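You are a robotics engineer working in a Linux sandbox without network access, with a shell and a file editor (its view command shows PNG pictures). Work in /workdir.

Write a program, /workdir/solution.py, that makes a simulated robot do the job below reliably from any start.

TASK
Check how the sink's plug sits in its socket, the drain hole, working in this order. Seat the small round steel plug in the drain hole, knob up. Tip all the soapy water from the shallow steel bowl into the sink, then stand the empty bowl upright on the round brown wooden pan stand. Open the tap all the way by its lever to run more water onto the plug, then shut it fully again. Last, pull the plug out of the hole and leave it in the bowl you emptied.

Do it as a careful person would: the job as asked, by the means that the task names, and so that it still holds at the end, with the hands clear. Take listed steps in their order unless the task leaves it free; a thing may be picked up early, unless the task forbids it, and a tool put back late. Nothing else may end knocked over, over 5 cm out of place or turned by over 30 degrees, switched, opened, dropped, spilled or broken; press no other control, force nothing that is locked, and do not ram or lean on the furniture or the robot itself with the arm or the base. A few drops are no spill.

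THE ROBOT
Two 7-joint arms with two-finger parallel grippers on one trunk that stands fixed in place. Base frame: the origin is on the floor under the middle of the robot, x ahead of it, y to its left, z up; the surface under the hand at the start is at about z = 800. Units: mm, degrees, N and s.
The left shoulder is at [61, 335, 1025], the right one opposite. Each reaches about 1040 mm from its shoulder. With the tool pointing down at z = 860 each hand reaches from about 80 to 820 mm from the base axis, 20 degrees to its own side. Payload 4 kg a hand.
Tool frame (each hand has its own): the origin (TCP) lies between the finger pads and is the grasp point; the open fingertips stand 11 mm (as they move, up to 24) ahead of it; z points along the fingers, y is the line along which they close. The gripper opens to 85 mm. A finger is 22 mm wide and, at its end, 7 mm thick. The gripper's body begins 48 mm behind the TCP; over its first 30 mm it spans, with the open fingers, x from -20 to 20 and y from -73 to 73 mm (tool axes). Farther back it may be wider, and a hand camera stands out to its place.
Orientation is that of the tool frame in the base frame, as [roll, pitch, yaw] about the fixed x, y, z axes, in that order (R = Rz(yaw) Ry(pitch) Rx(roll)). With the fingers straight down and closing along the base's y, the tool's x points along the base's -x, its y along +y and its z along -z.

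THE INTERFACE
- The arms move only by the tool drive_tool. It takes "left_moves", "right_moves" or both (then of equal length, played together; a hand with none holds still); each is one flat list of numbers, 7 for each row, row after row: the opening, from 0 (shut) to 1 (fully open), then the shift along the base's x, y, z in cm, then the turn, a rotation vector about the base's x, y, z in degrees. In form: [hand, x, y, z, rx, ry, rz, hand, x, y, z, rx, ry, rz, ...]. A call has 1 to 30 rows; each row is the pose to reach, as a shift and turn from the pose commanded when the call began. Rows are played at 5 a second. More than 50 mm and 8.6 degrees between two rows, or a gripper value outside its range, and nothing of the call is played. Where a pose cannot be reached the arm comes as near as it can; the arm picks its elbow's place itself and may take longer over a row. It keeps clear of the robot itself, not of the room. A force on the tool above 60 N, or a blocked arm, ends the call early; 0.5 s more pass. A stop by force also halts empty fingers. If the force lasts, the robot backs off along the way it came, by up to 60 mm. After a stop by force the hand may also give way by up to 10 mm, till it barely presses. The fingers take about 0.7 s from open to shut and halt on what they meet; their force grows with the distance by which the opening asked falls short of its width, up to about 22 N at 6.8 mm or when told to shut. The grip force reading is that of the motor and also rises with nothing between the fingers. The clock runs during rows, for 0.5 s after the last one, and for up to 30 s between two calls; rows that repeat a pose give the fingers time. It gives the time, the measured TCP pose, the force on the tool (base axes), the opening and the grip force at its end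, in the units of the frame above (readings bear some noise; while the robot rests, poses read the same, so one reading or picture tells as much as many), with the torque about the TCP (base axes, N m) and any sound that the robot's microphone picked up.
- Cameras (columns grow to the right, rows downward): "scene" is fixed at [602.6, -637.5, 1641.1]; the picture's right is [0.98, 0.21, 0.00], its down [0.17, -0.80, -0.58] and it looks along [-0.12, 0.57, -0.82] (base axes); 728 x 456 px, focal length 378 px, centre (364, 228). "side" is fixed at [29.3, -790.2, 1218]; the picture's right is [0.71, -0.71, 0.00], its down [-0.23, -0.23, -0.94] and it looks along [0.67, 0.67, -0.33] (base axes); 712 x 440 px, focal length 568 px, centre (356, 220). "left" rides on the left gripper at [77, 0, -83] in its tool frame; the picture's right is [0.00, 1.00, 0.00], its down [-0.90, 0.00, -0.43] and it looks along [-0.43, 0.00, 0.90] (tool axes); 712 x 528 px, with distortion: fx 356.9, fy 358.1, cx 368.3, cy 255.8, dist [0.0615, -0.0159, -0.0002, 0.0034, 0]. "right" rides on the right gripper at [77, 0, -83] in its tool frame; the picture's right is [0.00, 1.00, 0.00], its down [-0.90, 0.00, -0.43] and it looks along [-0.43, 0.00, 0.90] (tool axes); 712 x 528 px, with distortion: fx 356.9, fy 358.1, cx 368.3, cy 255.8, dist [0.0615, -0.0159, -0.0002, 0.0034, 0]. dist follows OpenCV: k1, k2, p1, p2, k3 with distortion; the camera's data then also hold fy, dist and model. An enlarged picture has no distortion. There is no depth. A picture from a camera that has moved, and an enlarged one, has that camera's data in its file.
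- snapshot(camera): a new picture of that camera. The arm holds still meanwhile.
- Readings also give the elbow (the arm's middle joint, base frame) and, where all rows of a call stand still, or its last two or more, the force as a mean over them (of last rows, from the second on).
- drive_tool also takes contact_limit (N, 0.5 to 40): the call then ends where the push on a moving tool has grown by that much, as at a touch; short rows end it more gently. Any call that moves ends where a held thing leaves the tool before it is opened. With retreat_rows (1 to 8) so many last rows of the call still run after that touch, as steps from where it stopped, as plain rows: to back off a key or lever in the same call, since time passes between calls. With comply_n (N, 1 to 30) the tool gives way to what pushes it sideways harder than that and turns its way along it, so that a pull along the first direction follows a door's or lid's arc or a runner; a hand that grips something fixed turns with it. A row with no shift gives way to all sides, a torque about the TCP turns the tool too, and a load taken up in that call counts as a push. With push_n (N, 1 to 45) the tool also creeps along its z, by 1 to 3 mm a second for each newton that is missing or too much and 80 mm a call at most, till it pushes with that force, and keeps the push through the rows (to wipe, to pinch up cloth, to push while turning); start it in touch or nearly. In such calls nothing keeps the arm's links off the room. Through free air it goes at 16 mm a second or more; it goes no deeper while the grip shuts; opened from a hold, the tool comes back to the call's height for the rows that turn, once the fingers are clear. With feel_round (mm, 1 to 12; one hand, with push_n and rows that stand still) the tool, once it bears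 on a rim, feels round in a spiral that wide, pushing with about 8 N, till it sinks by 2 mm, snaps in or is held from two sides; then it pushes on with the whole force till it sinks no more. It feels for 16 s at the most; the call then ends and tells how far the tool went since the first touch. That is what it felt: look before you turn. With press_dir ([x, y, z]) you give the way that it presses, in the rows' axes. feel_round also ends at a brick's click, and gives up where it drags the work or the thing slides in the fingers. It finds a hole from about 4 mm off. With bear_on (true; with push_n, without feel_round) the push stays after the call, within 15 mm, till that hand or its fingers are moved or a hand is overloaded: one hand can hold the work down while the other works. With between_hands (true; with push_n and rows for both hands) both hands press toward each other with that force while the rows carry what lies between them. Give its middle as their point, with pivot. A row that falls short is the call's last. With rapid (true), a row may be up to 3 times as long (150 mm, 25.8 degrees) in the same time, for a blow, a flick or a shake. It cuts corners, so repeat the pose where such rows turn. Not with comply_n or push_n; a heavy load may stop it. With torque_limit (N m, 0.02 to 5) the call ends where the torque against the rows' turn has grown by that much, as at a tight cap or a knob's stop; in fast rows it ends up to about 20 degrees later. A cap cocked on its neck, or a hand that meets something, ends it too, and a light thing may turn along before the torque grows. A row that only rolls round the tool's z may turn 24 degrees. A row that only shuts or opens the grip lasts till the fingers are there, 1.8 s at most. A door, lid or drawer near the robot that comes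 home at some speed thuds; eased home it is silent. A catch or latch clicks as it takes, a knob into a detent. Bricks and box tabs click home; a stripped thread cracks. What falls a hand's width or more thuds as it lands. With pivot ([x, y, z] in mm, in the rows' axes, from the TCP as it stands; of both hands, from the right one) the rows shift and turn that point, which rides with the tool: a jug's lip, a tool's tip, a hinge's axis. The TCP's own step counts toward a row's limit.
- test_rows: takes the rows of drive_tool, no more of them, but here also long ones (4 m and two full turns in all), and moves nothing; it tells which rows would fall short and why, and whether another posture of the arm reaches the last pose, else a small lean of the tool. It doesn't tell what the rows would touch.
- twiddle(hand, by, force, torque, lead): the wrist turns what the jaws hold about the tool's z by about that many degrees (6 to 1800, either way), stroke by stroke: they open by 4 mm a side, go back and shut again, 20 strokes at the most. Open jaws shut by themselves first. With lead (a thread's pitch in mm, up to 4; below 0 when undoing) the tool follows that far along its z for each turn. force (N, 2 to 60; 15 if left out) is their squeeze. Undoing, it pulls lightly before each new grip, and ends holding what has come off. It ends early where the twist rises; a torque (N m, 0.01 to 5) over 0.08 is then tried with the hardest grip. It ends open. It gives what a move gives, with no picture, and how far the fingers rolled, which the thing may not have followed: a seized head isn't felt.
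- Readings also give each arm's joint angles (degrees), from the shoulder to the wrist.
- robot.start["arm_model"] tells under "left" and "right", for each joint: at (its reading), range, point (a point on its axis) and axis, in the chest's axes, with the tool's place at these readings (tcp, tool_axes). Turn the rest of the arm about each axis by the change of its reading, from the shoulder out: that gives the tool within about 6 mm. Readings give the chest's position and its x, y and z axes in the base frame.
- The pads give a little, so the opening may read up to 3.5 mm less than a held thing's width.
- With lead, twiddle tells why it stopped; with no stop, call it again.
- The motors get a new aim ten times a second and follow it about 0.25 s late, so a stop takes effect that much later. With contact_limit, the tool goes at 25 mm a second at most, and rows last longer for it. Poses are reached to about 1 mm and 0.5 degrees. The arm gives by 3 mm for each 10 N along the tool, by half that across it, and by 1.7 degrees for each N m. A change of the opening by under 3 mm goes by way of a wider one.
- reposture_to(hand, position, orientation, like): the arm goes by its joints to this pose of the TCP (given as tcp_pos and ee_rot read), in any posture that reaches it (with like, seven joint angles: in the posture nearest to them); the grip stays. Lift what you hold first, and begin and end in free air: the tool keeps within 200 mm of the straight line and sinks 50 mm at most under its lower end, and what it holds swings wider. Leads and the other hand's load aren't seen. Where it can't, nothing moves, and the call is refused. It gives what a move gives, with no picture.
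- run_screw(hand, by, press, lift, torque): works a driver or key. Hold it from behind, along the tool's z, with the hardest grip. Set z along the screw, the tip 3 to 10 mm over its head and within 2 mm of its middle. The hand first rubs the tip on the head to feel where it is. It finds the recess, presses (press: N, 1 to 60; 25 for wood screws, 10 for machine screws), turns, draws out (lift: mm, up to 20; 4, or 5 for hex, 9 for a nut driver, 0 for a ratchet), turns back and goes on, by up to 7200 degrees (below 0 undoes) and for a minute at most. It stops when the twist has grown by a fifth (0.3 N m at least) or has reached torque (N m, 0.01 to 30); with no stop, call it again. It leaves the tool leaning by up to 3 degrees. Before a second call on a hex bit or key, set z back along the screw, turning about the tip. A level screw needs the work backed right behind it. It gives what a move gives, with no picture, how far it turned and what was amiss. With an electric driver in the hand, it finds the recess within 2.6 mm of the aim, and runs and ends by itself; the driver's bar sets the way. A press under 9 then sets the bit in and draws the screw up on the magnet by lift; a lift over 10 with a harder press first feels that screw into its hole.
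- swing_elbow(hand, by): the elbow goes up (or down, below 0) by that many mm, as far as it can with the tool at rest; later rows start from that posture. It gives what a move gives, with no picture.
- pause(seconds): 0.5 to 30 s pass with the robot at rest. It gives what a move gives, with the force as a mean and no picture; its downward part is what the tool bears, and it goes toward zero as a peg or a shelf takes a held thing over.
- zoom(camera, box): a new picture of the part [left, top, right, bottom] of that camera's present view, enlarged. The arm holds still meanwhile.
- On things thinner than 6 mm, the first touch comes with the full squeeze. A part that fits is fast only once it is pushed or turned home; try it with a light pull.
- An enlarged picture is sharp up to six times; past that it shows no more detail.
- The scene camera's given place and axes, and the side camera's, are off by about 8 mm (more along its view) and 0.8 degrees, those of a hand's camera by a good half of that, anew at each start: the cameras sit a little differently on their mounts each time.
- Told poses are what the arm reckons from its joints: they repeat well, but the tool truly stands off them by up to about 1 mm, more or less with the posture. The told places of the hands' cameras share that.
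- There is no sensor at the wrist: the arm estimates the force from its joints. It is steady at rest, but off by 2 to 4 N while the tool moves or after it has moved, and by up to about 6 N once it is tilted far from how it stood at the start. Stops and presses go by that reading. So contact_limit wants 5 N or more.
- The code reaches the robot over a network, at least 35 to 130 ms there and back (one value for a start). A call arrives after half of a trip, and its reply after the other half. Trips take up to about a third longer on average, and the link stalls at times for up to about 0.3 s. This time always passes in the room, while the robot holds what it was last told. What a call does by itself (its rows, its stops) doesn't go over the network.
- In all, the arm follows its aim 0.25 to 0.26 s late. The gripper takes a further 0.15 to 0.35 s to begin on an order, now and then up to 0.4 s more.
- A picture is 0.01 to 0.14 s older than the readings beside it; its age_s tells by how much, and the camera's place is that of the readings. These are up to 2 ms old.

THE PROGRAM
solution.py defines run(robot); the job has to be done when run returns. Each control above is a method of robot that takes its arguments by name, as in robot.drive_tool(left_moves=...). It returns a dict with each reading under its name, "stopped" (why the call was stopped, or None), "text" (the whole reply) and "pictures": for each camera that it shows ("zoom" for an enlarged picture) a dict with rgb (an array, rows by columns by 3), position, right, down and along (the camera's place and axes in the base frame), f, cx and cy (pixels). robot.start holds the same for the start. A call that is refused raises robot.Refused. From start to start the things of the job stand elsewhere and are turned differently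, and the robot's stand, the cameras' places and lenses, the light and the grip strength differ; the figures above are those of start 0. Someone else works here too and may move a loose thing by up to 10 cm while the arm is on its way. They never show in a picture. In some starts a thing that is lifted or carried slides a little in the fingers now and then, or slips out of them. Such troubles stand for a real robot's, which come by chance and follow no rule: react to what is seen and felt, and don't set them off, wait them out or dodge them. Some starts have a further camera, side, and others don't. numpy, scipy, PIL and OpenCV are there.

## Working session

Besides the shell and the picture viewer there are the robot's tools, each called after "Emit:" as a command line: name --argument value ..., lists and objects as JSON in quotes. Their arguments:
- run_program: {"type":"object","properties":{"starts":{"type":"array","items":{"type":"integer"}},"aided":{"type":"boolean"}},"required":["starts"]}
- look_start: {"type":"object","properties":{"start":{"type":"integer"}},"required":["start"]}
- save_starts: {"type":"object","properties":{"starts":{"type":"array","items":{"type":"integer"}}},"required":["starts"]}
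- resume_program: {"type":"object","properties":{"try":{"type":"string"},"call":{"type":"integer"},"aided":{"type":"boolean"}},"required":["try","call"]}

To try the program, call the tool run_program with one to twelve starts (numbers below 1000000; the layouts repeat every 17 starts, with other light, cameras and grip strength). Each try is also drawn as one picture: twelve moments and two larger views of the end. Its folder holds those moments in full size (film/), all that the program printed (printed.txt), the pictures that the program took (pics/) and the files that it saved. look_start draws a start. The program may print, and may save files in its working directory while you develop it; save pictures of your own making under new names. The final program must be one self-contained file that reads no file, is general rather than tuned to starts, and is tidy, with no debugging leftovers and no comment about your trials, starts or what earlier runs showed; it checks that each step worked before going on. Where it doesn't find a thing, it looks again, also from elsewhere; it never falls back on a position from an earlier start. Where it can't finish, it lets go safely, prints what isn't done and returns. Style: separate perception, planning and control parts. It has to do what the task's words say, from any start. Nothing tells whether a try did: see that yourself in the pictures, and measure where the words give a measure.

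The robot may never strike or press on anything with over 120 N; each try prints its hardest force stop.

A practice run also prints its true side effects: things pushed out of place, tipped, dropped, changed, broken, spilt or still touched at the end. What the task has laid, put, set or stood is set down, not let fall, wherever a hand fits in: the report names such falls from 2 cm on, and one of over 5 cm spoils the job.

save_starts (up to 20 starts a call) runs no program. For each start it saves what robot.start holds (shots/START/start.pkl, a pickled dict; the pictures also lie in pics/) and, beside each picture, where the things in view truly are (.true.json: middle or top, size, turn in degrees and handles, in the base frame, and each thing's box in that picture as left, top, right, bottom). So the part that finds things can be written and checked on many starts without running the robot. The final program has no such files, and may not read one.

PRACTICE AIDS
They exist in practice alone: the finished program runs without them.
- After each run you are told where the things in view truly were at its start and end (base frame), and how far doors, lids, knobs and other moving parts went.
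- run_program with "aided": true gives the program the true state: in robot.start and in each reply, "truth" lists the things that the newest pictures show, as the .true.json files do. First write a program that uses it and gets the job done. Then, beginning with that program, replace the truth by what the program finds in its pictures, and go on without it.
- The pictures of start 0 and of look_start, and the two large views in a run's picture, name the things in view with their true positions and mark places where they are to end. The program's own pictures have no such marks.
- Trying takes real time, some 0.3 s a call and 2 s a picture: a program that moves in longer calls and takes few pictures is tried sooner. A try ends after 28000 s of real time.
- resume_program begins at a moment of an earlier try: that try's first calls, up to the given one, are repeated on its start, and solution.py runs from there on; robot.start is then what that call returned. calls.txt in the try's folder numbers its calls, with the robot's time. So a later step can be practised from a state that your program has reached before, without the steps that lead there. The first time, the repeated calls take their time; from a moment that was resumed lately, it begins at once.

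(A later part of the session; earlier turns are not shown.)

View /workdir/runs/043_start137/film.png

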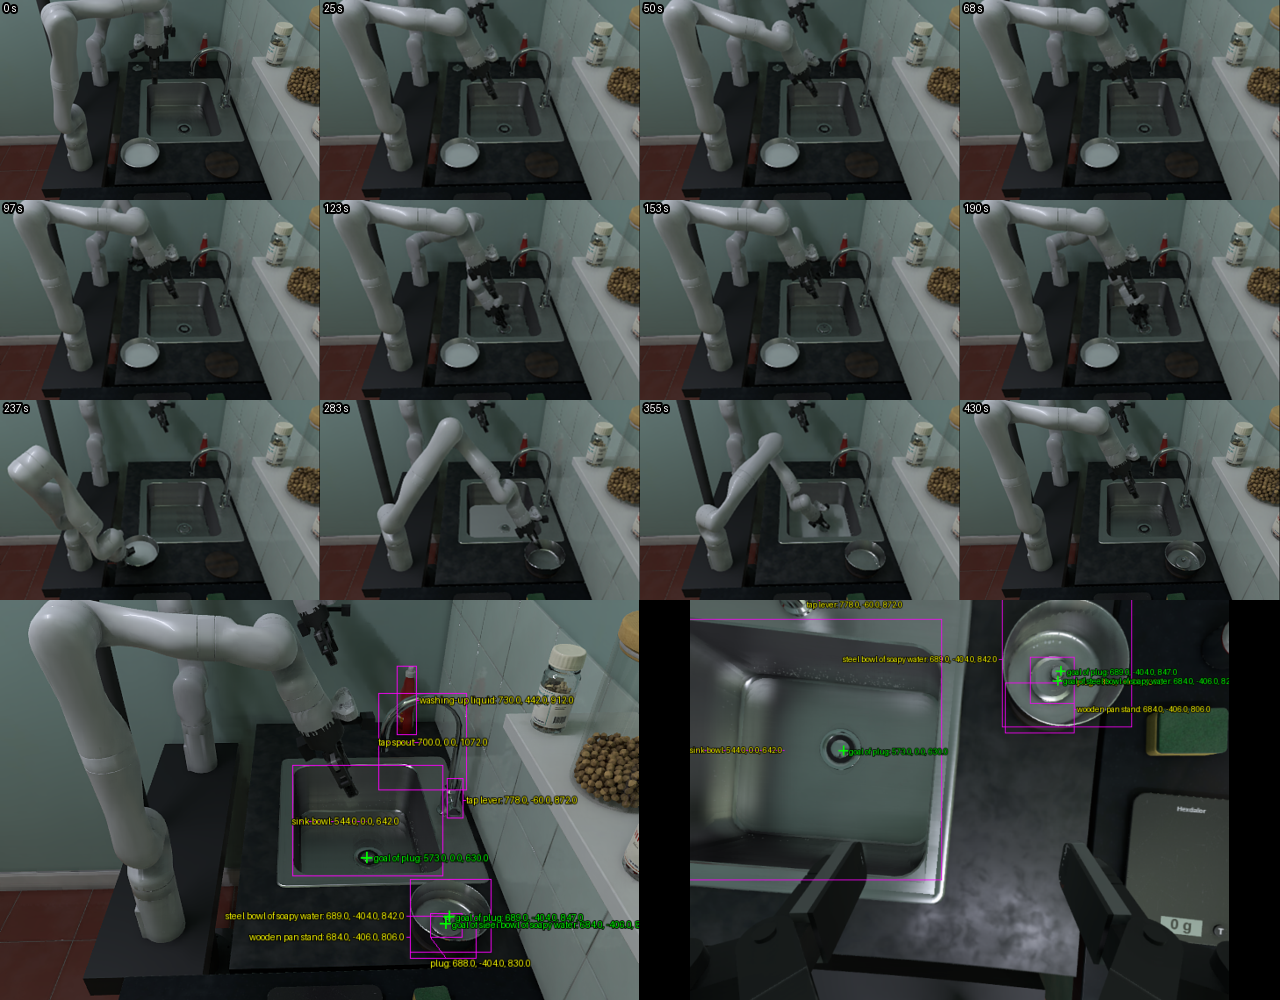

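View /workdir/runs/044_start149/film.png

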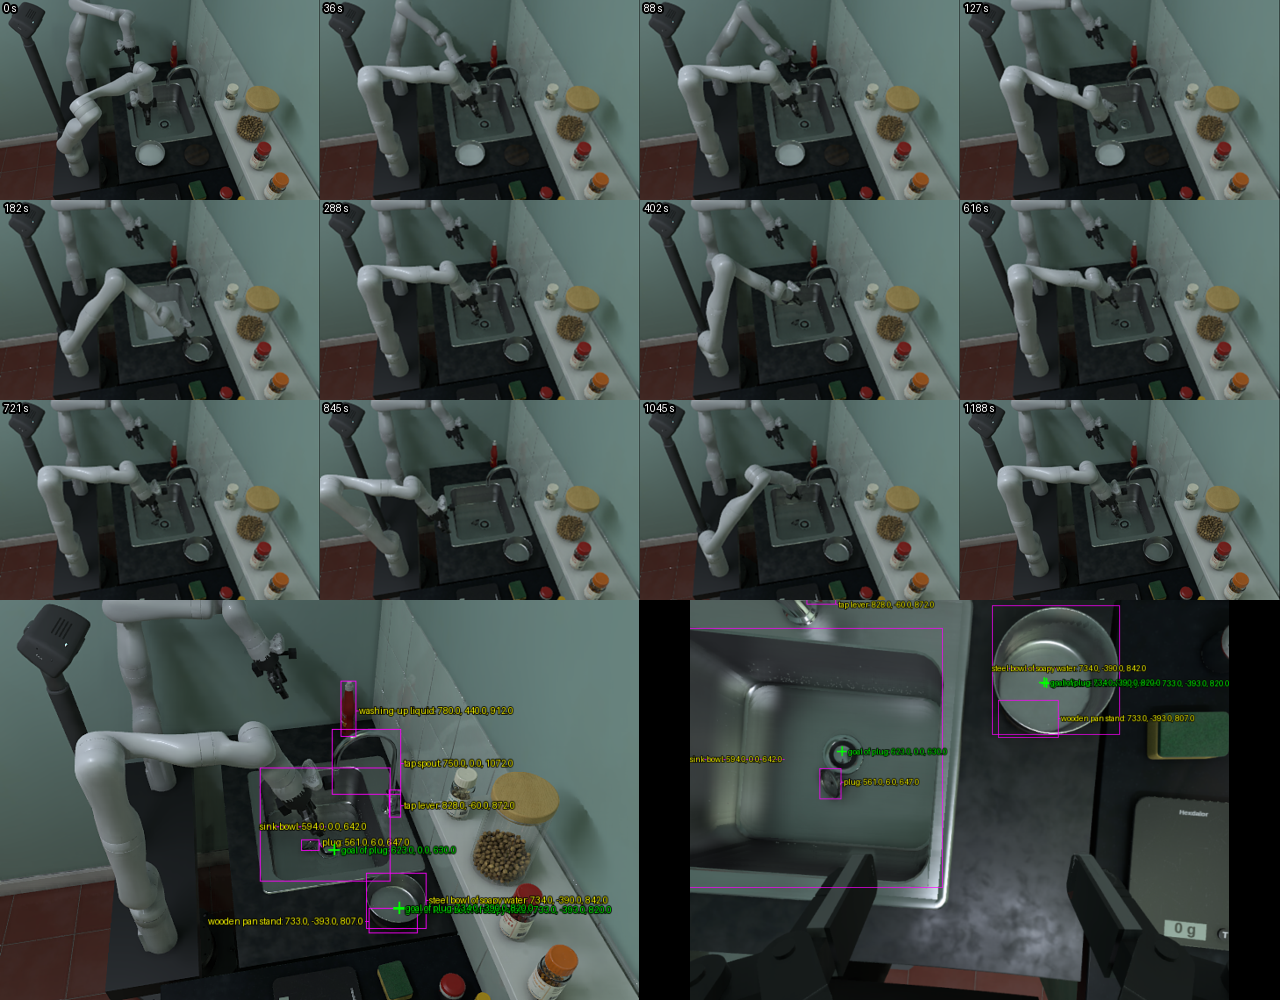

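```bash
cd /workdir; ls runs/044_start149; sed -n 110,175p runs/044_start149/calls.txt | cut -c1-260
```

```text
calls.txt
film
film.png
pics
printed.txt
solution.py
110 230.1 s snapshot
111 230.2 s snapshot
112 231.0 s snapshot
113 233.7 s reposture_to
114 235.7 s reposture_to
115 237.8 s reposture_to
116 239.8 s reposture_to
117 239.9 s snapshot
118 244.9 s reposture_to
119 247.1 s drive_tool
120 247.2 s snapshot
121 249.3 s drive_tool
122 251.4 s drive_tool
123 253.3 s drive_tool
124 254.8 s drive_tool
125 257.9 s drive_tool
126 259.3 s drive_tool
127 261.4 s drive_tool
128 263.5 s reposture_to
129 265.5 s reposture_to
130 267.4 s reposture_to
131 268.8 s drive_tool
132 268.8 s snapshot
133 269.6 s snapshot
134 272.5 s reposture_to
135 274.5 s reposture_to
136 276.6 s reposture_to
137 278.6 s reposture_to
138 278.7 s snapshot
139 282.3 s reposture_to
140 284.3 s reposture_to
141 286.5 s reposture_to
142 288.5 s reposture_to
143 288.5 s snapshot
144 291.1 s reposture_to
145 292.5 s reposture_to
146 292.5 s snapshot
147 295.9 s reposture_to
148 297.9 s reposture_to
149 299.9 s reposture_to
150 299.9 s snapshot
151 302.8 s reposture_to
152 304.3 s reposture_to
153 304.3 s snapshot
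154 307.4 s reposture_to
155 309.0 s reposture_to
156 309.0 s snapshot
157 312.5 s reposture_to
158 314.5 s reposture_to
159 316.4 s reposture_to
160 316.4 s snapshot
161 319.4 s reposture_to
162 321.8 s reposture_to
163 321.8 s snapshot
164 325.7 s reposture_to
165 325.7 s snapshot
166 329.1 s reposture_to
167 331.9 s reposture_to
168 333.9 s reposture_to
169 335.9 s reposture_to
170 337.9 s reposture_to
171 338.0 s snapshot
172 341.5 s reposture_to
173 343.6 s reposture_to
174 345.6 s reposture_to
175 347.6 s reposture_to
```

```bash
cd /workdir && wc -l src/*.py && cat src/0_head.py && cat src/4_job.py
```

```text
  105 src/0_head.py
  464 src/1_see.py
  380 src/2_plan.py
  114 src/3_control.py
  596 src/4_job.py
 1659 total
"""Sink plug check: seat the plug, tip the bowl out, run the tap, put the plug in the bowl.

Parts: geometry helpers, perception (pictures -> places), planning (places -> poses that
the arms can follow), control (poses -> robot calls) and the job itself.
Lengths are in mm and angles in degrees, in the robot's base frame unless said otherwise.
"""
import copy
from dataclasses import dataclass
from itertools import chain, cycle, product

import cv2
import numpy as np
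from scipy.optimize import least_squares
from scipy.spatial.transform import Rotation

# ======================================================================================
# Sizes of the things
# ======================================================================================

COUNTER_Z = 800.0                       # nominal height; the sink survey refines it

# The sink with its tap, in the sink's frame: origin on the drain, x towards the wall.
SINK_DEPTH = 170.0
SINK_RIM = (255.0, 268.0)               # half sizes of the outer edge
BASIN_MIDDLE_X, BASIN_HALF = -34.0, (185.0, 229.0)
DRAIN_RING_R, DRAIN_FLANGE_R = 28.5, 45.5
LEVER_PIVOT = np.array([205.0, -46.0, 222.0])
LEVER_HANDLE = np.array([205.0, -65.0, 306.0])
LEVER_SPLAY = 3.5                       # the rod leans away from the spout by this angle
LEVER_TRAVEL = 40.0
SPOUT_OUTLET = np.array([15.0, 0.0, 390.0])
SPOUT_ARC_R, SPOUT_ARC_Z = 95.0, 422.0
COUNTER_FRONT_X, BACK_WALL_X, SIDE_WALL_Y = -335.0, 273.0, 487.0
SHELF_CORNER = np.array([80.0, -490.0, 690.0])
NEXT_COUNTER = ((-540.0, 70.0), (-680.0, 330.0))    # beyond each y, things may stand this tall

PLUG_R, PLUG_TOP_R, PLUG_H = 33.5, 27.0, 9.0
KNOB_R, KNOB_Z = 10.0, 22.5
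BOWL_R, BOWL_FOOT_R, BOWL_H, BOWL_FLOOR = 82.0, 72.0, 59.0, 4.0
BOWL_FLARE = 8.0
STAND_R, STAND_H = 72.0, 13.0
BOTTLE_R, BOTTLE_H = 46.0, 225.0

HANDS = ("left", "right")
FULL_OPENING = 85.0
UP = np.array([0.0, 0.0, 1.0])


class Trouble(Exception):
    """A step cannot be done or did not work."""


# ======================================================================================
# Geometry helpers
# ======================================================================================

def turn(x=0.0, y=0.0, z=0.0):
    """Rotation matrix of a rotation vector."""
    return cv2.Rodrigues(np.radians([float(x), float(y), float(z)]))[0]


def turn_between(a, b):
    """Rotation vector that takes orientation a to orientation b."""
    return Rotation.from_matrix(b @ a.T).as_rotvec(degrees=True)


def length(v):
    return float(np.linalg.norm(v))


def flat_distance(a, b):
    return length((np.asarray(a) - b)[:2])


def beyond(places, middle, radius):
    """Which of the places lie outside an upright cylinder."""
    return np.linalg.norm((places - middle)[:, :2], axis=1) > radius


@dataclass(frozen=True, eq=False)
class Pose:
    p: np.ndarray
    R: np.ndarray

    def __matmul__(self, other):
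        return Pose(self.to_world(other.p), self.R @ other.R)

    def to_world(self, points):
        return np.asarray(points, float) @ self.R.T + self.p

    def to_local(self, points):
        return (np.asarray(points, float) - self.p) @ self.R

    def shifted(self, shift):
        return Pose(self.p + shift, self.R)

    def raised(self, height):
        return self.shifted(UP * height)

    def turned(self, rotation, pivot):
        return Pose(pivot + rotation @ (self.p - pivot), rotation @ self.R)

    def towards(self, other, share):
        return Pose(self.p + (other.p - self.p) * share,
                    turn(*(turn_between(self.R, other.R) * share)) @ self.R)


LANDING, TOUCH, LEVER_STOP = 5.0, 8.0, 15.0     # N at which a guarded move ends


@dataclass(frozen=True)
class Hold:
    """How the fingers take a thing."""
    name: str
    opening: float
    least: float                        # widths between which they hold it
    most: float
    short: float                        # how far short of the grip pose they may come to bear


KNOB = Hold("plug", 44.0, 14.0, 26.0, 4.0)
RIM = Hold("bowl", 36.0, 2.0, 14.0, 14.0)
ROD = Hold("lever", 40.0, 7.0, 17.0, 4.0)


class Hands:
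    """Moves that are rehearsed first and checked afterwards, and the care for what is held."""

    def __init__(self, robot):
        link = Link(robot)
        self.arms = {hand: Arm(link, hand) for hand in HANDS}
        self.room = Room(sink_pose([620.0, 0.0, COUNTER_Z - SINK_DEPTH, 0.0]))
        self.planner = Planner(self.arms, self.room)
        self.active = None              # the arm that is away from its rest pose
        self.held, self.trail = None, []

    def arm_for(self, place):
        return self.arms["left" if self.room.sink.to_local(place)[1] > 0.0 else "right"]

    def both(self, first):
        return [first, *(arm for arm in self.arms.values() if arm is not first)]

    def move(self, arm, waypoints, speed=180.0, turn_rate=38.0, ignore=()):
        if not self.planner.is_clear(arm, waypoints, ignore):
            self.planner.note_dead_end()
            raise Trouble("the way ahead is not clear")
        if self.held:
            self.trail += [arm.pose, *waypoints[:-1]]
        stopped = arm.glide(waypoints, speed, turn_rate)
        self.check_hold(arm)
        if stopped or length(arm.pose.p - waypoints[-1].p) > 10.0:
            self.planner.note_dead_end()
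            raise Trouble(f"the {arm.hand} arm fell short ({stopped})")

    def creep(self, arm, waypoints, force):
        """Take what is held slowly along a way. True if it ended early, at this change of the force on the hand."""
        self.trail.append(arm.pose)
        stopped = arm.press(waypoints, force)
        self.check_hold(arm)
        return stopped

    def choose(self, arm, options, way_of, ignore=()):
        try:
            return self.planner.choose(arm, options, way_of, ignore)
        except Trouble:
            self.planner.note_dead_end()
            raise

    def move_by_best(self, arm, options, way_of, legs, ignore=(), **pace):
        """Choose among ways, and go the first legs of it. Returns the option."""
        option = self.choose(arm, options, way_of, ignore)
        self.move(arm, way_of(option)[:legs], ignore=ignore, **pace)
        return option

    def swing(self, arm, options, way_of, ignore=()):
        """Choose among ways, and swing the empty hand to where it begins. Returns the option."""
        option, start, joints = self.planner.choose_with_posture(arm, options, way_of, ignore)
        stopped = arm.swing(start, joints)
        if stopped:
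            raise Trouble(f"the {arm.hand} arm fell short ({stopped})")
        return option

    def set_out(self, arm, options, way_of, ignore=()):
        """Swing an arm out to work; the other one rests meanwhile."""
        if self.active not in (None, arm):
            self.rest(self.active)
        try:
            return self.swing(arm, options, way_of, ignore)
        except Trouble:
            if self.active is None:
                raise
            self.rest(arm)
            return self.swing(arm, options, way_of, ignore)
        finally:
            self.active = arm

    def rest_pose(self, arm):
        """High beside the basin, the camera looking down on that side of the counter."""
        return camera_over(self.room.sink.to_world([-70.0, arm.side * 290.0, SINK_DEPTH]), 440.0, -arm.side * 5.0)

    def rest(self, arm):
        """Go to the rest pose, first backing out of wherever the hand is if need be."""
        goal = self.rest_pose(arm)
        if length(arm.pose.p - goal.p) > 5.0 or length(turn_between(arm.pose.R, goal.R)) > 2.0:
            for attempt in range(6):
                try:
                    self.swing(arm, [goal], lambda pose: [pose])
                    break
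                except Trouble:
                    self.back_off(arm, attempt)
            else:
                raise Trouble(f"the {arm.hand} arm cannot get clear")
        if arm.width < FULL_OPENING - 5.0:
            arm.grip(FULL_OPENING)
        if self.active is arm:
            self.active = None

    def back_off(self, arm, attempt=0):
        """Draw the hand a little into free room; each further attempt prefers another direction."""
        pose = arm.pose
        back, front, aside = -pose.R[:, 2], np.array([-1.0, 0.0, 0.0]), np.array([0.0, arm.side, 0.0])
        ways = [70.0 * way / length(way) for way in (UP, back, front, back + aside, aside, UP + aside)]
        self.move_by_best(arm, np.roll(range(len(ways)), -attempt), lambda k: [pose.shifted(ways[k])], 1,
                          ignore=("bowl",), speed=100.0)

    def take(self, arm, grip, hold):
        """Creep to a grip pose and close the fingers on a thing."""
        if not self.planner.is_clear(arm, [grip], ignore=(hold.name,)):
            self.planner.note_dead_end()
            raise Trouble(f"the way to the {hold.name} is not clear")
        if arm.press([grip], TOUCH + 2.0) and length(arm.pose.p - grip.p) > hold.short:
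            raise Trouble(f"the fingers met something on their way to the {hold.name}")
        arm.grip(0.0)
        if not hold.least < arm.width < hold.most:
            arm.grip(hold.opening)
            raise Trouble(f"the fingers missed the {hold.name}")
        self.held, self.trail = hold, []

    def check_hold(self, arm):
        if self.held and arm.width < self.held.least:
            name = self.held.name
            self.release(arm)
            raise Trouble(f"the {name} slipped out of the fingers")

    def release(self, arm):
        hold, self.held = self.held, None
        arm.grip(hold.opening)

    def set_down(self, arm, grip):
        """Lower what is held until it bears, and let go. It may have slid down in the fingers."""
        touched_at = np.inf
        for _ in range(4):
            touched = self.creep(arm, [grip.raised(-18.0)], TOUCH)
            height = arm.pose.p[2] - grip.p[2]
            if not touched:
                raise Trouble(f"there is nothing under the {self.held.name}")
            if height < 4.0 or height > touched_at - 2.0:
                break
            touched_at = height
        self.release(arm)

    def clear_away(self):
        """Take what is held back to where it came from, let go, and rest the arm."""
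        arm = self.active
        if arm is None:
            return
        if self.held in (KNOB, RIM) and self.trail:
            home, *trail = self.trail
            passed = int(np.argmin([length(pose.p - arm.pose.p) for pose in trail])) + 1 if trail else 0
            if passed:
                arm.glide(trail[:passed][::-1], 80.0, 20.0)
            arm.press([Pose(arm.pose.p, home.R).raised(-300.0)], TOUCH)
        if self.held:
            self.release(arm)
        self.back_off(arm)
        self.rest(arm)


# ======================================================================================
# The job
# ======================================================================================

ATTEMPTS = 8
SEATED = 2.0                            # how near the plug is brought to the drain's middle
ON_STAND = 14.0                         # how far the bowl may be from its place on the stand
FULL_SAG, EMPTY_SAG = 5.0, 3.5          # how far the bowl hangs down from the fingers, in degrees
HANGING_WEIGHT = 3.5                    # N; a full bowl that weighs less on the hand rests on something
WATER_WEIGHT = 2.0                      # N; the least that the tipped bowl should have lost


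class Job:
    """The steps. Each looks at how things stand, acts, and raises Trouble unless it worked."""

    def __init__(self, robot):
        self.hands = Hands(robot)
        self.arms, self.room = self.hands.arms, self.hands.room
        self.sink_views = [(hand, View(robot.start["pictures"][hand], NO_SHIFT, arm.pose, arm.width))
                           for hand, arm in self.arms.items()]
        self.survey_headings = cycle((53.0, 45.0, 61.0))
        self.bowl = self.bowl_home = self.stand = self.bottle = None
        self.bowl_is_empty = self.bowl_is_set = self.tap_was_open = False
        self.lever_angle = 0.0

    @property
    def sink(self):
        return self.room.sink

    # ---- looking around ----

    def survey(self):
        """Find the sink, and by it how the hands' cameras sit."""
        self.place_sink_roughly()
        for arm in self.arms.values():
            self.hands.rest(arm)
            self.sink_views.append((arm.hand, arm.look()))
        if not self.place_sink_roughly():
            raise Trouble("the sink is nowhere to be seen")
        finger_views, heading = [], next(self.survey_headings)
        for arm in self.arms.values():
            self.hands.set_out(arm, headings_near(-arm.side * heading, 15.0),
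                               lambda h: [camera_over(self.sink.p, 440.0, h, lean=45.0)])
            finger_views.append((arm.hand, arm.look()))
            self.hands.rest(arm)
        self.sink_views += finger_views
        result = survey_sink(self.sink_views, finger_views, self.sink.p)
        if result is None:
            raise Trouble("the pictures of the sink do not agree")
        self.room.sink, mounts = result
        for hand, arm in self.arms.items():
            arm.mount = mounts[hand]

    def place_sink_roughly(self):
        drain = rough_sink([view for _, view in self.sink_views[-4:]])
        if drain is not None:
            self.room.sink = sink_pose([*drain, 0.0])
        return drain is not None

    def rest_view(self, arm):
        self.hands.rest(arm)
        view = arm.look()
        bottle = bottle_on_counter(view, self.sink)
        if bottle is not None:
            self.bottle = bottle
            self.room.put("bottle", bottle, BOTTLE_R, BOTTLE_H)
        return view

    def rest_views(self, arm):
        yield self.rest_view(arm)

    def views_over(self, arm, places, height=400.0):
        """Views from above these places, as far as the arm gets there."""
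        for place in places:
            try:
                self.hands.set_out(arm, headings_near(0.0, 90.0, 30.0), lambda h: [camera_over(place, height, h)])
            except Trouble:
                continue
            yield arm.look()

    def counter_views(self, arm):
        spots = [(-230.0, 330.0, SINK_DEPTH), (60.0, 340.0, SINK_DEPTH), (-80.0, 440.0, SINK_DEPTH)]
        return self.views_over(arm, self.sink.to_world(np.array(spots) * [1, arm.side, 1]))

    def basin_views(self, arm):
        spots = [(-150.0, 130.0, 0.0), (0.0, 160.0, 0.0), (-110.0, 20.0, 0.0)]
        return self.views_over(arm, self.sink.to_world(np.array(spots) * [1, arm.side, 1]))

    def drain_views(self, arm):
        self.hands.set_out(arm, self.drain_headings(arm), lambda heading: plug_way(self.sink.p, heading, 1.0))
        yield arm.look()

    def bowl_views(self, arm):
        return self.views_over(arm, [] if self.bowl is None else [self.bowl], 290.0)
< truncated lines 379-395 >
..., self.sink, self.bowl if self.bowl_is_empty else None, self.bottle)
        under_water = self.tap_was_open and is_close(view, self.sink.p)
        if plug is None and under_water and drain_state(view, self.sink) == "covered":
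            return self.sink.p          # soapy water hides the plug, and stands only while the plug is in
        return plug

    def take_plug(self, arm, plug, onward):
        """Go to the plug, following it if it is moved, and lift it by its knob.

        onward gives, from the way down, the poses that are to follow. Returns the way down.
        """
        for _ in range(4):
            facing = bearing(plug - arm.model.shoulder) - 5.0 * arm.side
            options = [(heading, slant) for heading in headings_near(facing, 165.0) for slant in (1.0, 0.0)]
            option = self.hands.set_out(arm, options, lambda o: plug_way(plug, *o) + onward(plug_way(plug, *o)))
            far, near, *_ = plug_way(plug, *option)
            arm.opening = KNOB.opening
            self.hands.move(arm, [near])
            seen = self.spot_plug(arm.look())
            if seen is not None and length(seen - plug) < 12.0:
                return self.lift_plug(arm, seen, option)
            self.hands.move(arm, [far])
            plug = self.spot_plug(arm.look()) if seen is None else seen
            if plug is None:
                break
        raise Trouble("the plug is no longer where it was")

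    def lift_plug(self, arm, plug, option):
        way = plug_way(plug, *option)
        self.hands.move(arm, [way[2]], speed=90.0)
        self.hands.take(arm, way[3], KNOB)
        self.hands.move(arm, [way[2]], speed=50.0)
        return way

    def seat_plug(self):
        plug = self.look_for("plug", self.spot_plug, self.arms["left"],
                             self.rest_views, self.drain_views, self.counter_views, self.basin_views)
        arm, aim = self.hands.arm_for(plug), self.sink.p
        headings, first = self.drain_headings(arm), 2 if in_basin(self.sink, plug) else 0

        def onward(way):
            least_turn = min(headings, key=lambda h: length(turn_between(way[2].R, hand_axes(h, PLUG_LEAN))))
            return [way[2], *plug_way(aim, least_turn, 1.0)[first:]]

        self.take_plug(arm, plug, onward)
        heading = self.hands.move_by_best(arm, headings, lambda h: plug_way(aim, h, 1.0)[first:], -1, speed=150.0)
        across = turn(z=heading)[:, 1]
        for tolerance in (SEATED, SEATED, 1.5 * SEATED, 2.0 * SEATED):
            far, near, above, grip = plug_way(aim, heading, 1.0)
            self.hands.move(arm, [grip.raised(LIFT_HEIGHT)], speed=50.0)
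            self.hands.set_down(arm, grip)
            self.hands.move(arm, [above, near], speed=90.0)
            view = arm.look()
            plug, drain = plug_on_drain(view, self.sink), drain_middle(view, self.sink)
            if plug is None:
                raise Trouble("the plug is not on the drain")
            if flat_distance(plug, drain) < tolerance:
                self.hands.move(arm, [far])
                return self.hands.rest(arm)
            # The closing fingers centre the plug across, whatever the camera says.
            aim = drain + across * np.dot(aim - plug, across)
            self.lift_plug(arm, plug, (heading, 1.0))
        raise Trouble("the plug does not come to sit in the middle of the drain")

    def keep_plug_seated(self):
        if drain_state(self.rest_view(self.arms["left"]), self.sink) == "open":
            self.seat_plug()

    def stow_plug(self):
        self.place_bowl()
        arm = self.hands.arm_for(self.bowl)
        plug = self.look_for("plug", self.spot_plug, arm,
                             self.drain_views, self.rest_views, self.bowl_views, self.basin_views, self.counter_views)
        legs = 3 if in_basin(self.sink, plug) else 1
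        way = self.take_plug(arm, plug, lambda down: down[-2::-1][:legs])
        way_up = way[-2::-1][:legs]
        if legs > 1 and arm.side * self.sink.to_local(plug)[1] < -15.0:
            way_up += past_the_spout(self.sink, arm.side, way_up[-1])
        heading = self.hands.move_by_best(arm, headings_near(-10.0 * arm.side, 90.0),
                                          lambda h: way_up + way_into_bowl(way_up[-1], self.bowl, h), -1, speed=160.0)
        bowl = bowl_at(arm.look(), places_around(self.bowl, 130.0, 5.0))
        if bowl is not None:
            self.note_bowl(bowl)
        _, above, grip = way_into_bowl(arm.pose, self.bowl, heading)
        self.hands.move(arm, [above, grip.raised(LIFT_HEIGHT)], speed=100.0)
        self.hands.set_down(arm, grip)
        self.hands.move(arm, [grip.raised(140.0)], speed=120.0)
        if plug_in_bowl(arm.look(), self.bowl) is None:
            raise Trouble("the plug is not in the bowl")

    # ---- the bowl ----

    def spot_bowl(self, view):
        return bowl_anywhere(view, self.sink, self.stand)

    def note_bowl(self, bowl):
        self.bowl = bowl
        self.room.put("bowl", bowl, BOWL_R, BOWL_H, hollow=True)

    def find_bowl(self):
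        self.note_bowl(self.look_for("bowl", self.spot_bowl, self.arms["right"],
                                     self.rest_views, self.bowl_views, self.counter_views, self.basin_views))
        if in_basin(self.sink, self.bowl):
            self.bowl_is_empty = False
        elif self.bowl_home is None:
            self.bowl_home = self.bowl

    def find_stand(self):
        """Look for the stand, unless the bowl covers the place where it was seen."""
        arm = self.hands.arm_for(self.bowl)
        if self.stand is not None and flat_distance(self.stand, self.bowl) < BOWL_R + STAND_R:
            self.check_stand(self.rest_view(arm))
        else:
            self.stand = self.look_for("stand", lambda view: stand_at(view, counter_places(self.sink, 5.0)), arm,
                                       self.rest_views, self.counter_views)

    def check_stand(self, view):
        stand = stand_beside_bowl(view, self.sink, self.bowl)
        if stand is not None and flat_distance(stand, self.stand) > ON_STAND:
            self.stand = stand

    def take_bowl(self, arm, sag, onward):
        """Go to the bowl, following it if it is moved, and lift it by its wall.

        onward gives, from the heading of the grip, the poses that are to follow. Returns that heading.
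        """
        def whole_way(heading):
            way = bowl_way(self.bowl, heading, arm.side, float(in_basin(self.sink, self.bowl)))
            return [*way, way[-1].raised(BOWL_LIFT), *onward(heading)]

        for _ in range(4):
            first = -arm.side * (20.0 if self.bowl_is_empty else 75.0)
            heading = self.hands.set_out(arm, headings_near(first, 165.0), whole_way, ignore=("bowl",))
            planned, high = self.bowl, arm.pose
            arm.opening = RIM.opening
            self.hands.move(arm, whole_way(heading)[1:2])
            seen = self.spot_bowl(arm.look())
            if seen is not None and length(seen - planned) < 15.0:
                self.note_bowl(seen)
                heading = self.hands.move_by_best(arm, headings_near(heading, 45.0), lambda h: whole_way(h)[2:], 1,
                                                  ignore=("bowl",), speed=90.0)
                self.hands.take(arm, bowl_grip(seen, heading, arm.side), RIM)
                self.room.remove("bowl")
                self.bowl_is_set = False
                self.hands.move(arm, [bowl_grip(seen, heading, arm.side, sag).raised(BOWL_LIFT)], 20.0, 6.0)
                return heading
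            self.hands.move(arm, [high], ignore=("bowl",))
            seen = self.spot_bowl(arm.look()) if seen is None else seen
            if seen is None:
                break
            self.note_bowl(seen)
        raise Trouble("the bowl is no longer where it was")

    def put_bowl(self, arm, place, sag, height, headings):
        """Carry the held bowl low to a place, set it down and look at it. Returns the view."""
        def way_of(heading):
            grip = bowl_grip(place, heading, arm.side, sag)
            above = grip.raised(height)
            return [arm.pose.raised(max(above.p[2] - arm.pose.p[2], 0.0)), above, grip]

        heading = self.hands.move_by_best(arm, headings, way_of, -1, speed=130.0, turn_rate=30.0)
        self.hands.set_down(arm, way_of(heading)[-1])
        self.note_bowl(place)
        self.hands.move(arm, [arm.pose.raised(160.0)], speed=100.0, ignore=("bowl",))
        view = arm.look()
        bowl = self.spot_bowl(view)
        if bowl is None:
            raise Trouble("the bowl does not stand where it was set")
        self.note_bowl(bowl)
        return view

    def fetch_bowl_from_basin(self):
        """Bring a bowl that fell into the basin back to its first place on the counter."""
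        arm = self.hands.arm_for(self.bowl_home)

        def way_out(heading):
            return [bowl_grip(foot, heading, arm.side, FULL_SAG)
                    for foot in way_out_of_basin(self.sink, arm.side, self.bowl)]

        heading = self.take_bowl(arm, FULL_SAG, way_out)
        self.hands.move(arm, way_out(heading), speed=120.0)
        self.put_bowl(arm, self.bowl_home, FULL_SAG, CARRY_HEIGHT, headings_near(heading, 90.0))

    def carry_full_bowl(self, arm, goal):
        """Creep to a pose. A bowl that slides down on to the counter is let go there, not dragged along."""
        for _ in range(6):
            if not self.hands.creep(arm, low_way(arm.pose, goal, self.stand, arm.side, FULL_SAG), LANDING):
                return
            if arm.weigh() < HANGING_WEIGHT:
                break
        foot = bowl_under(arm.pose, arm.side, FULL_SAG)
        drop = UP * (self.stand[2] - foot[2])
        self.hands.set_down(arm, arm.pose.shifted(drop))
        self.note_bowl(foot + drop)
        raise Trouble("the bowl no longer hangs free")

    def pour(self, arm):
        """Lift the bowl and tip it out over the basin; it should come back lighter."""
        def way_of(x):
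            return pour_way(self.sink, self.stand, arm.side, x, FULL_SAG)

        self.take_bowl(arm, FULL_SAG, lambda _: way_of(POUR_PLACES[0]))
        way = way_of(self.hands.choose(arm, POUR_PLACES, way_of))
        self.carry_full_bowl(arm, way[0])
        full = arm.weigh()
        for _ in range(2):
            self.hands.move(arm, way[1:], turn_rate=27.0)
            arm.weigh(1.0)
            self.hands.move(arm, [pose.raised(12.0) for pose in way[-2::-1]])
            if full - arm.weigh() > WATER_WEIGHT:
                break
        self.bowl_is_empty = True

    def place_bowl(self):
        """See to it that the bowl is empty and stands on the stand."""
        for _ in range(4):
            self.find_bowl()
            if in_basin(self.sink, self.bowl) and self.bowl_home is not None:
                self.fetch_bowl_from_basin()
            self.find_stand()
            arm, place = self.hands.arm_for(self.bowl), bowl_place(self.sink, self.stand)
            if self.bowl_is_set and flat_distance(self.bowl, place) < ON_STAND:
                return
            if self.bowl_is_empty:
                self.take_bowl(arm, EMPTY_SAG, lambda _: [])
            else:
                self.keep_plug_seated()
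                self.pour(arm)
            view = self.put_bowl(arm, place, EMPTY_SAG, STAND_CLEARANCE, headings_near(-20.0 * arm.side, 90.0))
            self.check_stand(view)
            self.bowl_is_set = True
        raise Trouble("the bowl does not come to stand on the middle of the stand")

    # ---- the tap ----

    def run_tap(self):
        arm, watcher = self.arms["right"], self.arms["left"]

        def way_of(heading):
            grip = lever_grip(self.sink, heading, self.lever_angle)
            return ([grip.shifted(-grip.R[:, 2] * back) for back in (130.0, 35.0, 0.0)]
                    + [lever_grip(self.sink, heading, angle) for angle in (20.0, 45.0, 20.0, 0.0)])

        if not self.tap_was_open:
            self.keep_plug_seated()
        heading = self.hands.set_out(arm, [35.0, 40.0, 30.0, 25.0, 20.0], way_of)
        arm.opening = ROD.opening
        _, near, grip, *_ = way_of(heading)
        self.hands.move(arm, [near], speed=110.0)
        self.hands.take(arm, grip, ROD)
        try:
            if not self.tap_was_open:
                self.tap_was_open = self.turn_lever(arm, heading, LEVER_TRAVEL)
            running = stream_fit(watcher.look(), self.sink)
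        finally:
            is_shut = self.hands.held is ROD and self.turn_lever(arm, heading, 0.0)
        self.hands.release(arm)
        self.hands.move(arm, [arm.pose.shifted(-arm.pose.R[:, 2] * 130.0)], speed=90.0)
        self.hands.rest(arm)
        if not self.tap_was_open:
            raise Trouble("the lever did not go all the way")
        if not is_shut or stream_fit(watcher.look(), self.sink) > max(0.6 * running, 0.3):
            raise Trouble("the tap is not shut")

    def turn_lever(self, arm, heading, goal):
        """Turn the held lever against its stop at this end. True if it got there.

        The stop is felt or, with a weak grip, shows by the hand getting well ahead of the rod.
        """
        sign = 1.0 if goal > 0.0 else -1.0
        shut = lever_grip(self.sink, heading, 0.0)

        def hand_angle():
            return -float((self.sink.R.T @ turn_between(shut.R, arm.pose.R))[1])

        def arc(end):
            return [lever_grip(self.sink, heading, angle) for angle in np.linspace(hand_angle(), end, 6)[1:]]

        try:
            self.hands.move(arm, arc(goal - 2.0 * sign), turn_rate=28.0)
            for _ in range(3):
                touched = arm.press(arc(goal + 12.0 * sign), LEVER_STOP)
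                self.hands.check_hold(arm)
                if sign * (hand_angle() - goal) > (1.0 if touched else 10.0):
                    return True
            return False
        finally:
            self.lever_angle = float(np.clip(hand_angle() - 3.0 * sign, 0.0, LEVER_TRAVEL))


def run(robot):
    job = Job(robot)
    steps = [("find the sink", job.survey),
             ("seat the plug in the drain", job.seat_plug),
             ("tip the bowl out and stand it on the pan stand", job.place_bowl),
             ("open the tap fully and shut it again", job.run_tap),
             ("pull the plug and leave it in the bowl", job.stow_plug),
             ("leave the bowl on the pan stand, the hands clear", job.place_bowl)]
    failures = 0
    while steps and failures < ATTEMPTS:
        name, step = steps[0]
        try:
            step()
        except Trouble as trouble:
            failures += 1
            print(f"Trouble in the step '{name}': {trouble}")
            try:
                job.hands.clear_away()
            except Trouble as further:
                print(f"While getting clear: {further}")
        else:
            steps, failures = steps[1:], 0
    print("Not done: " + "; ".join(name for name, _ in steps) if steps else "The job is done.")
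```

```bash
cd /workdir && ls runs/044_start149/pics | head -80 | tr '\n' ' '; echo; cat runs/044_start149/printed.txt | head; sed -n 275,300p src/4_job.py; ls dev
```

```text
000_left.json 000_left.png 000_right.json 000_right.png 000_scene.json 000_scene.png 000_side.json 000_side.png 009_left.json 009_left.png 018_right.json 018_right.png 026_left.json 026_left.png 040_right.json 040_right.png 048_left.json 048_left.png 055_left.json 055_left.png 070_left.json 070_left.png 078_right.json 078_right.png 079_right.json 079_right.png 081_left.json 081_left.png 090_right.json 090_right.png 112_right.json 112_right.png 117_right.json 117_right.png 118_right.json 118_right.png 119_left.json 119_left.png 129_left.json 129_left.png 140_left.json 140_left.png 141_right.json 141_right.png 142_right.json 142_right.png 147_right.json 147_right.png 151_right.json 151_right.png 164_right.json 164_right.png 165_right.json 165_right.png 171_right.json 171_right.png 177_right.json 177_right.png 180_right.json 180_right.png 184_right.json 184_right.png 188_right.json 188_right.png 191_right.json 191_right.png 195_right.json 195_right.png 199_right.json 199_right.png 201_right.json 201_right.png 207_left.json 207_left.png 213_left.json 213_left.png 217_left.json 217_left.png 228_right.json 228_right.png 
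Trouble in the step 'pull the plug and leave it in the bowl': the plug slipped out of the fingers
Trouble in the step 'pull the plug and leave it in the bowl': the plug is no longer where it was
Trouble in the step 'pull the plug and leave it in the bowl': the plug is no longer where it was
Trouble in the step 'pull the plug and leave it in the bowl': the plug is no longer where it was
Trouble in the step 'pull the plug and leave it in the bowl': the plug is no longer where it was
Trouble in the step 'pull the plug and leave it in the bowl': the plug is no longer where it was
Trouble in the step 'pull the plug and leave it in the bowl': the plug is no longer where it was
Trouble in the step 'pull the plug and leave it in the bowl': the plug is nowhere to be seen
Not done: pull the plug and leave it in the bowl; leave the bowl on the pan stand, the hands clear
            for view in chain.from_iterable(source(arm) for source in sources):
                place = find(view)
                if place is not None:
                    return place
        raise Trouble(f"the {name} is nowhere to be seen")

    # ---- the plug ----

    def spot_plug(self, view):
        plug = plug_anywhere(view, self.sink, self.bowl if self.bowl_is_empty else None, self.bottle)
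        under_water = self.tap_was_open and is_close(view, self.sink.p)
        if plug is None and under_water and drain_state(view, self.sink) == "covered":
            return self.sink.p          # soapy water hides the plug, and stands only while the plug is in
        return plug

    def take_plug(self, arm, plug, onward):
        """Go to the plug, following it if it is moved, and lift it by its knob.

        onward gives, from the way down, the poses that are to follow. Returns the way down.
        """
        for _ in range(4):
            facing = bearing(plug - arm.model.shoulder) - 5.0 * arm.side
            options = [(heading, slant) for heading in headings_near(facing, 165.0) for slant in (1.0, 0.0)]
            option = self.hands.set_out(arm, options, lambda o: plug_way(plug, *o) + onward(plug_way(plug, *o)))
            far, near, *_ = plug_way(plug, *option)
            arm.opening = KNOB.opening
aided_job.py
base.py
cal.pkl
common.py
cover.py
cover.txt
e1.py
e10.py
e11.py
e2.py
e3.py
e30.py
e31.py
e4.py
e40.py
e41.py
e5.py
e6.py
e7.py
e8.py
e9.py
ed.py
fake.py
fitw.py
fitw2.py
fitw3.py
fitw4.py
fitw5.py
hook.py
lg.py
lib.py
lint.py
mk.sh
mk_model.py
model80.py
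o.sh
probe.py
rim.pkl
rnd.py
rnd2.py
s10.py
src_021
src_022
src_031
src_042
t.py
t_bot.py
t_cl.py
t_dev.py
t_dr.py
t_dr2.py
t_fetch.py
t_find.py
t_held.py
t_lean.py
t_lean2.py
t_lean3.py
t_lean4.py
t_lean5.py
t_lean6.py
t_pb.py
t_pp.py
t_pud.py
t_rad.py
t_rim.py
t_rim2.py
t_rim3.py
t_rim4.py
t_seat.py
t_sl.py
t_st.py
v.py
```

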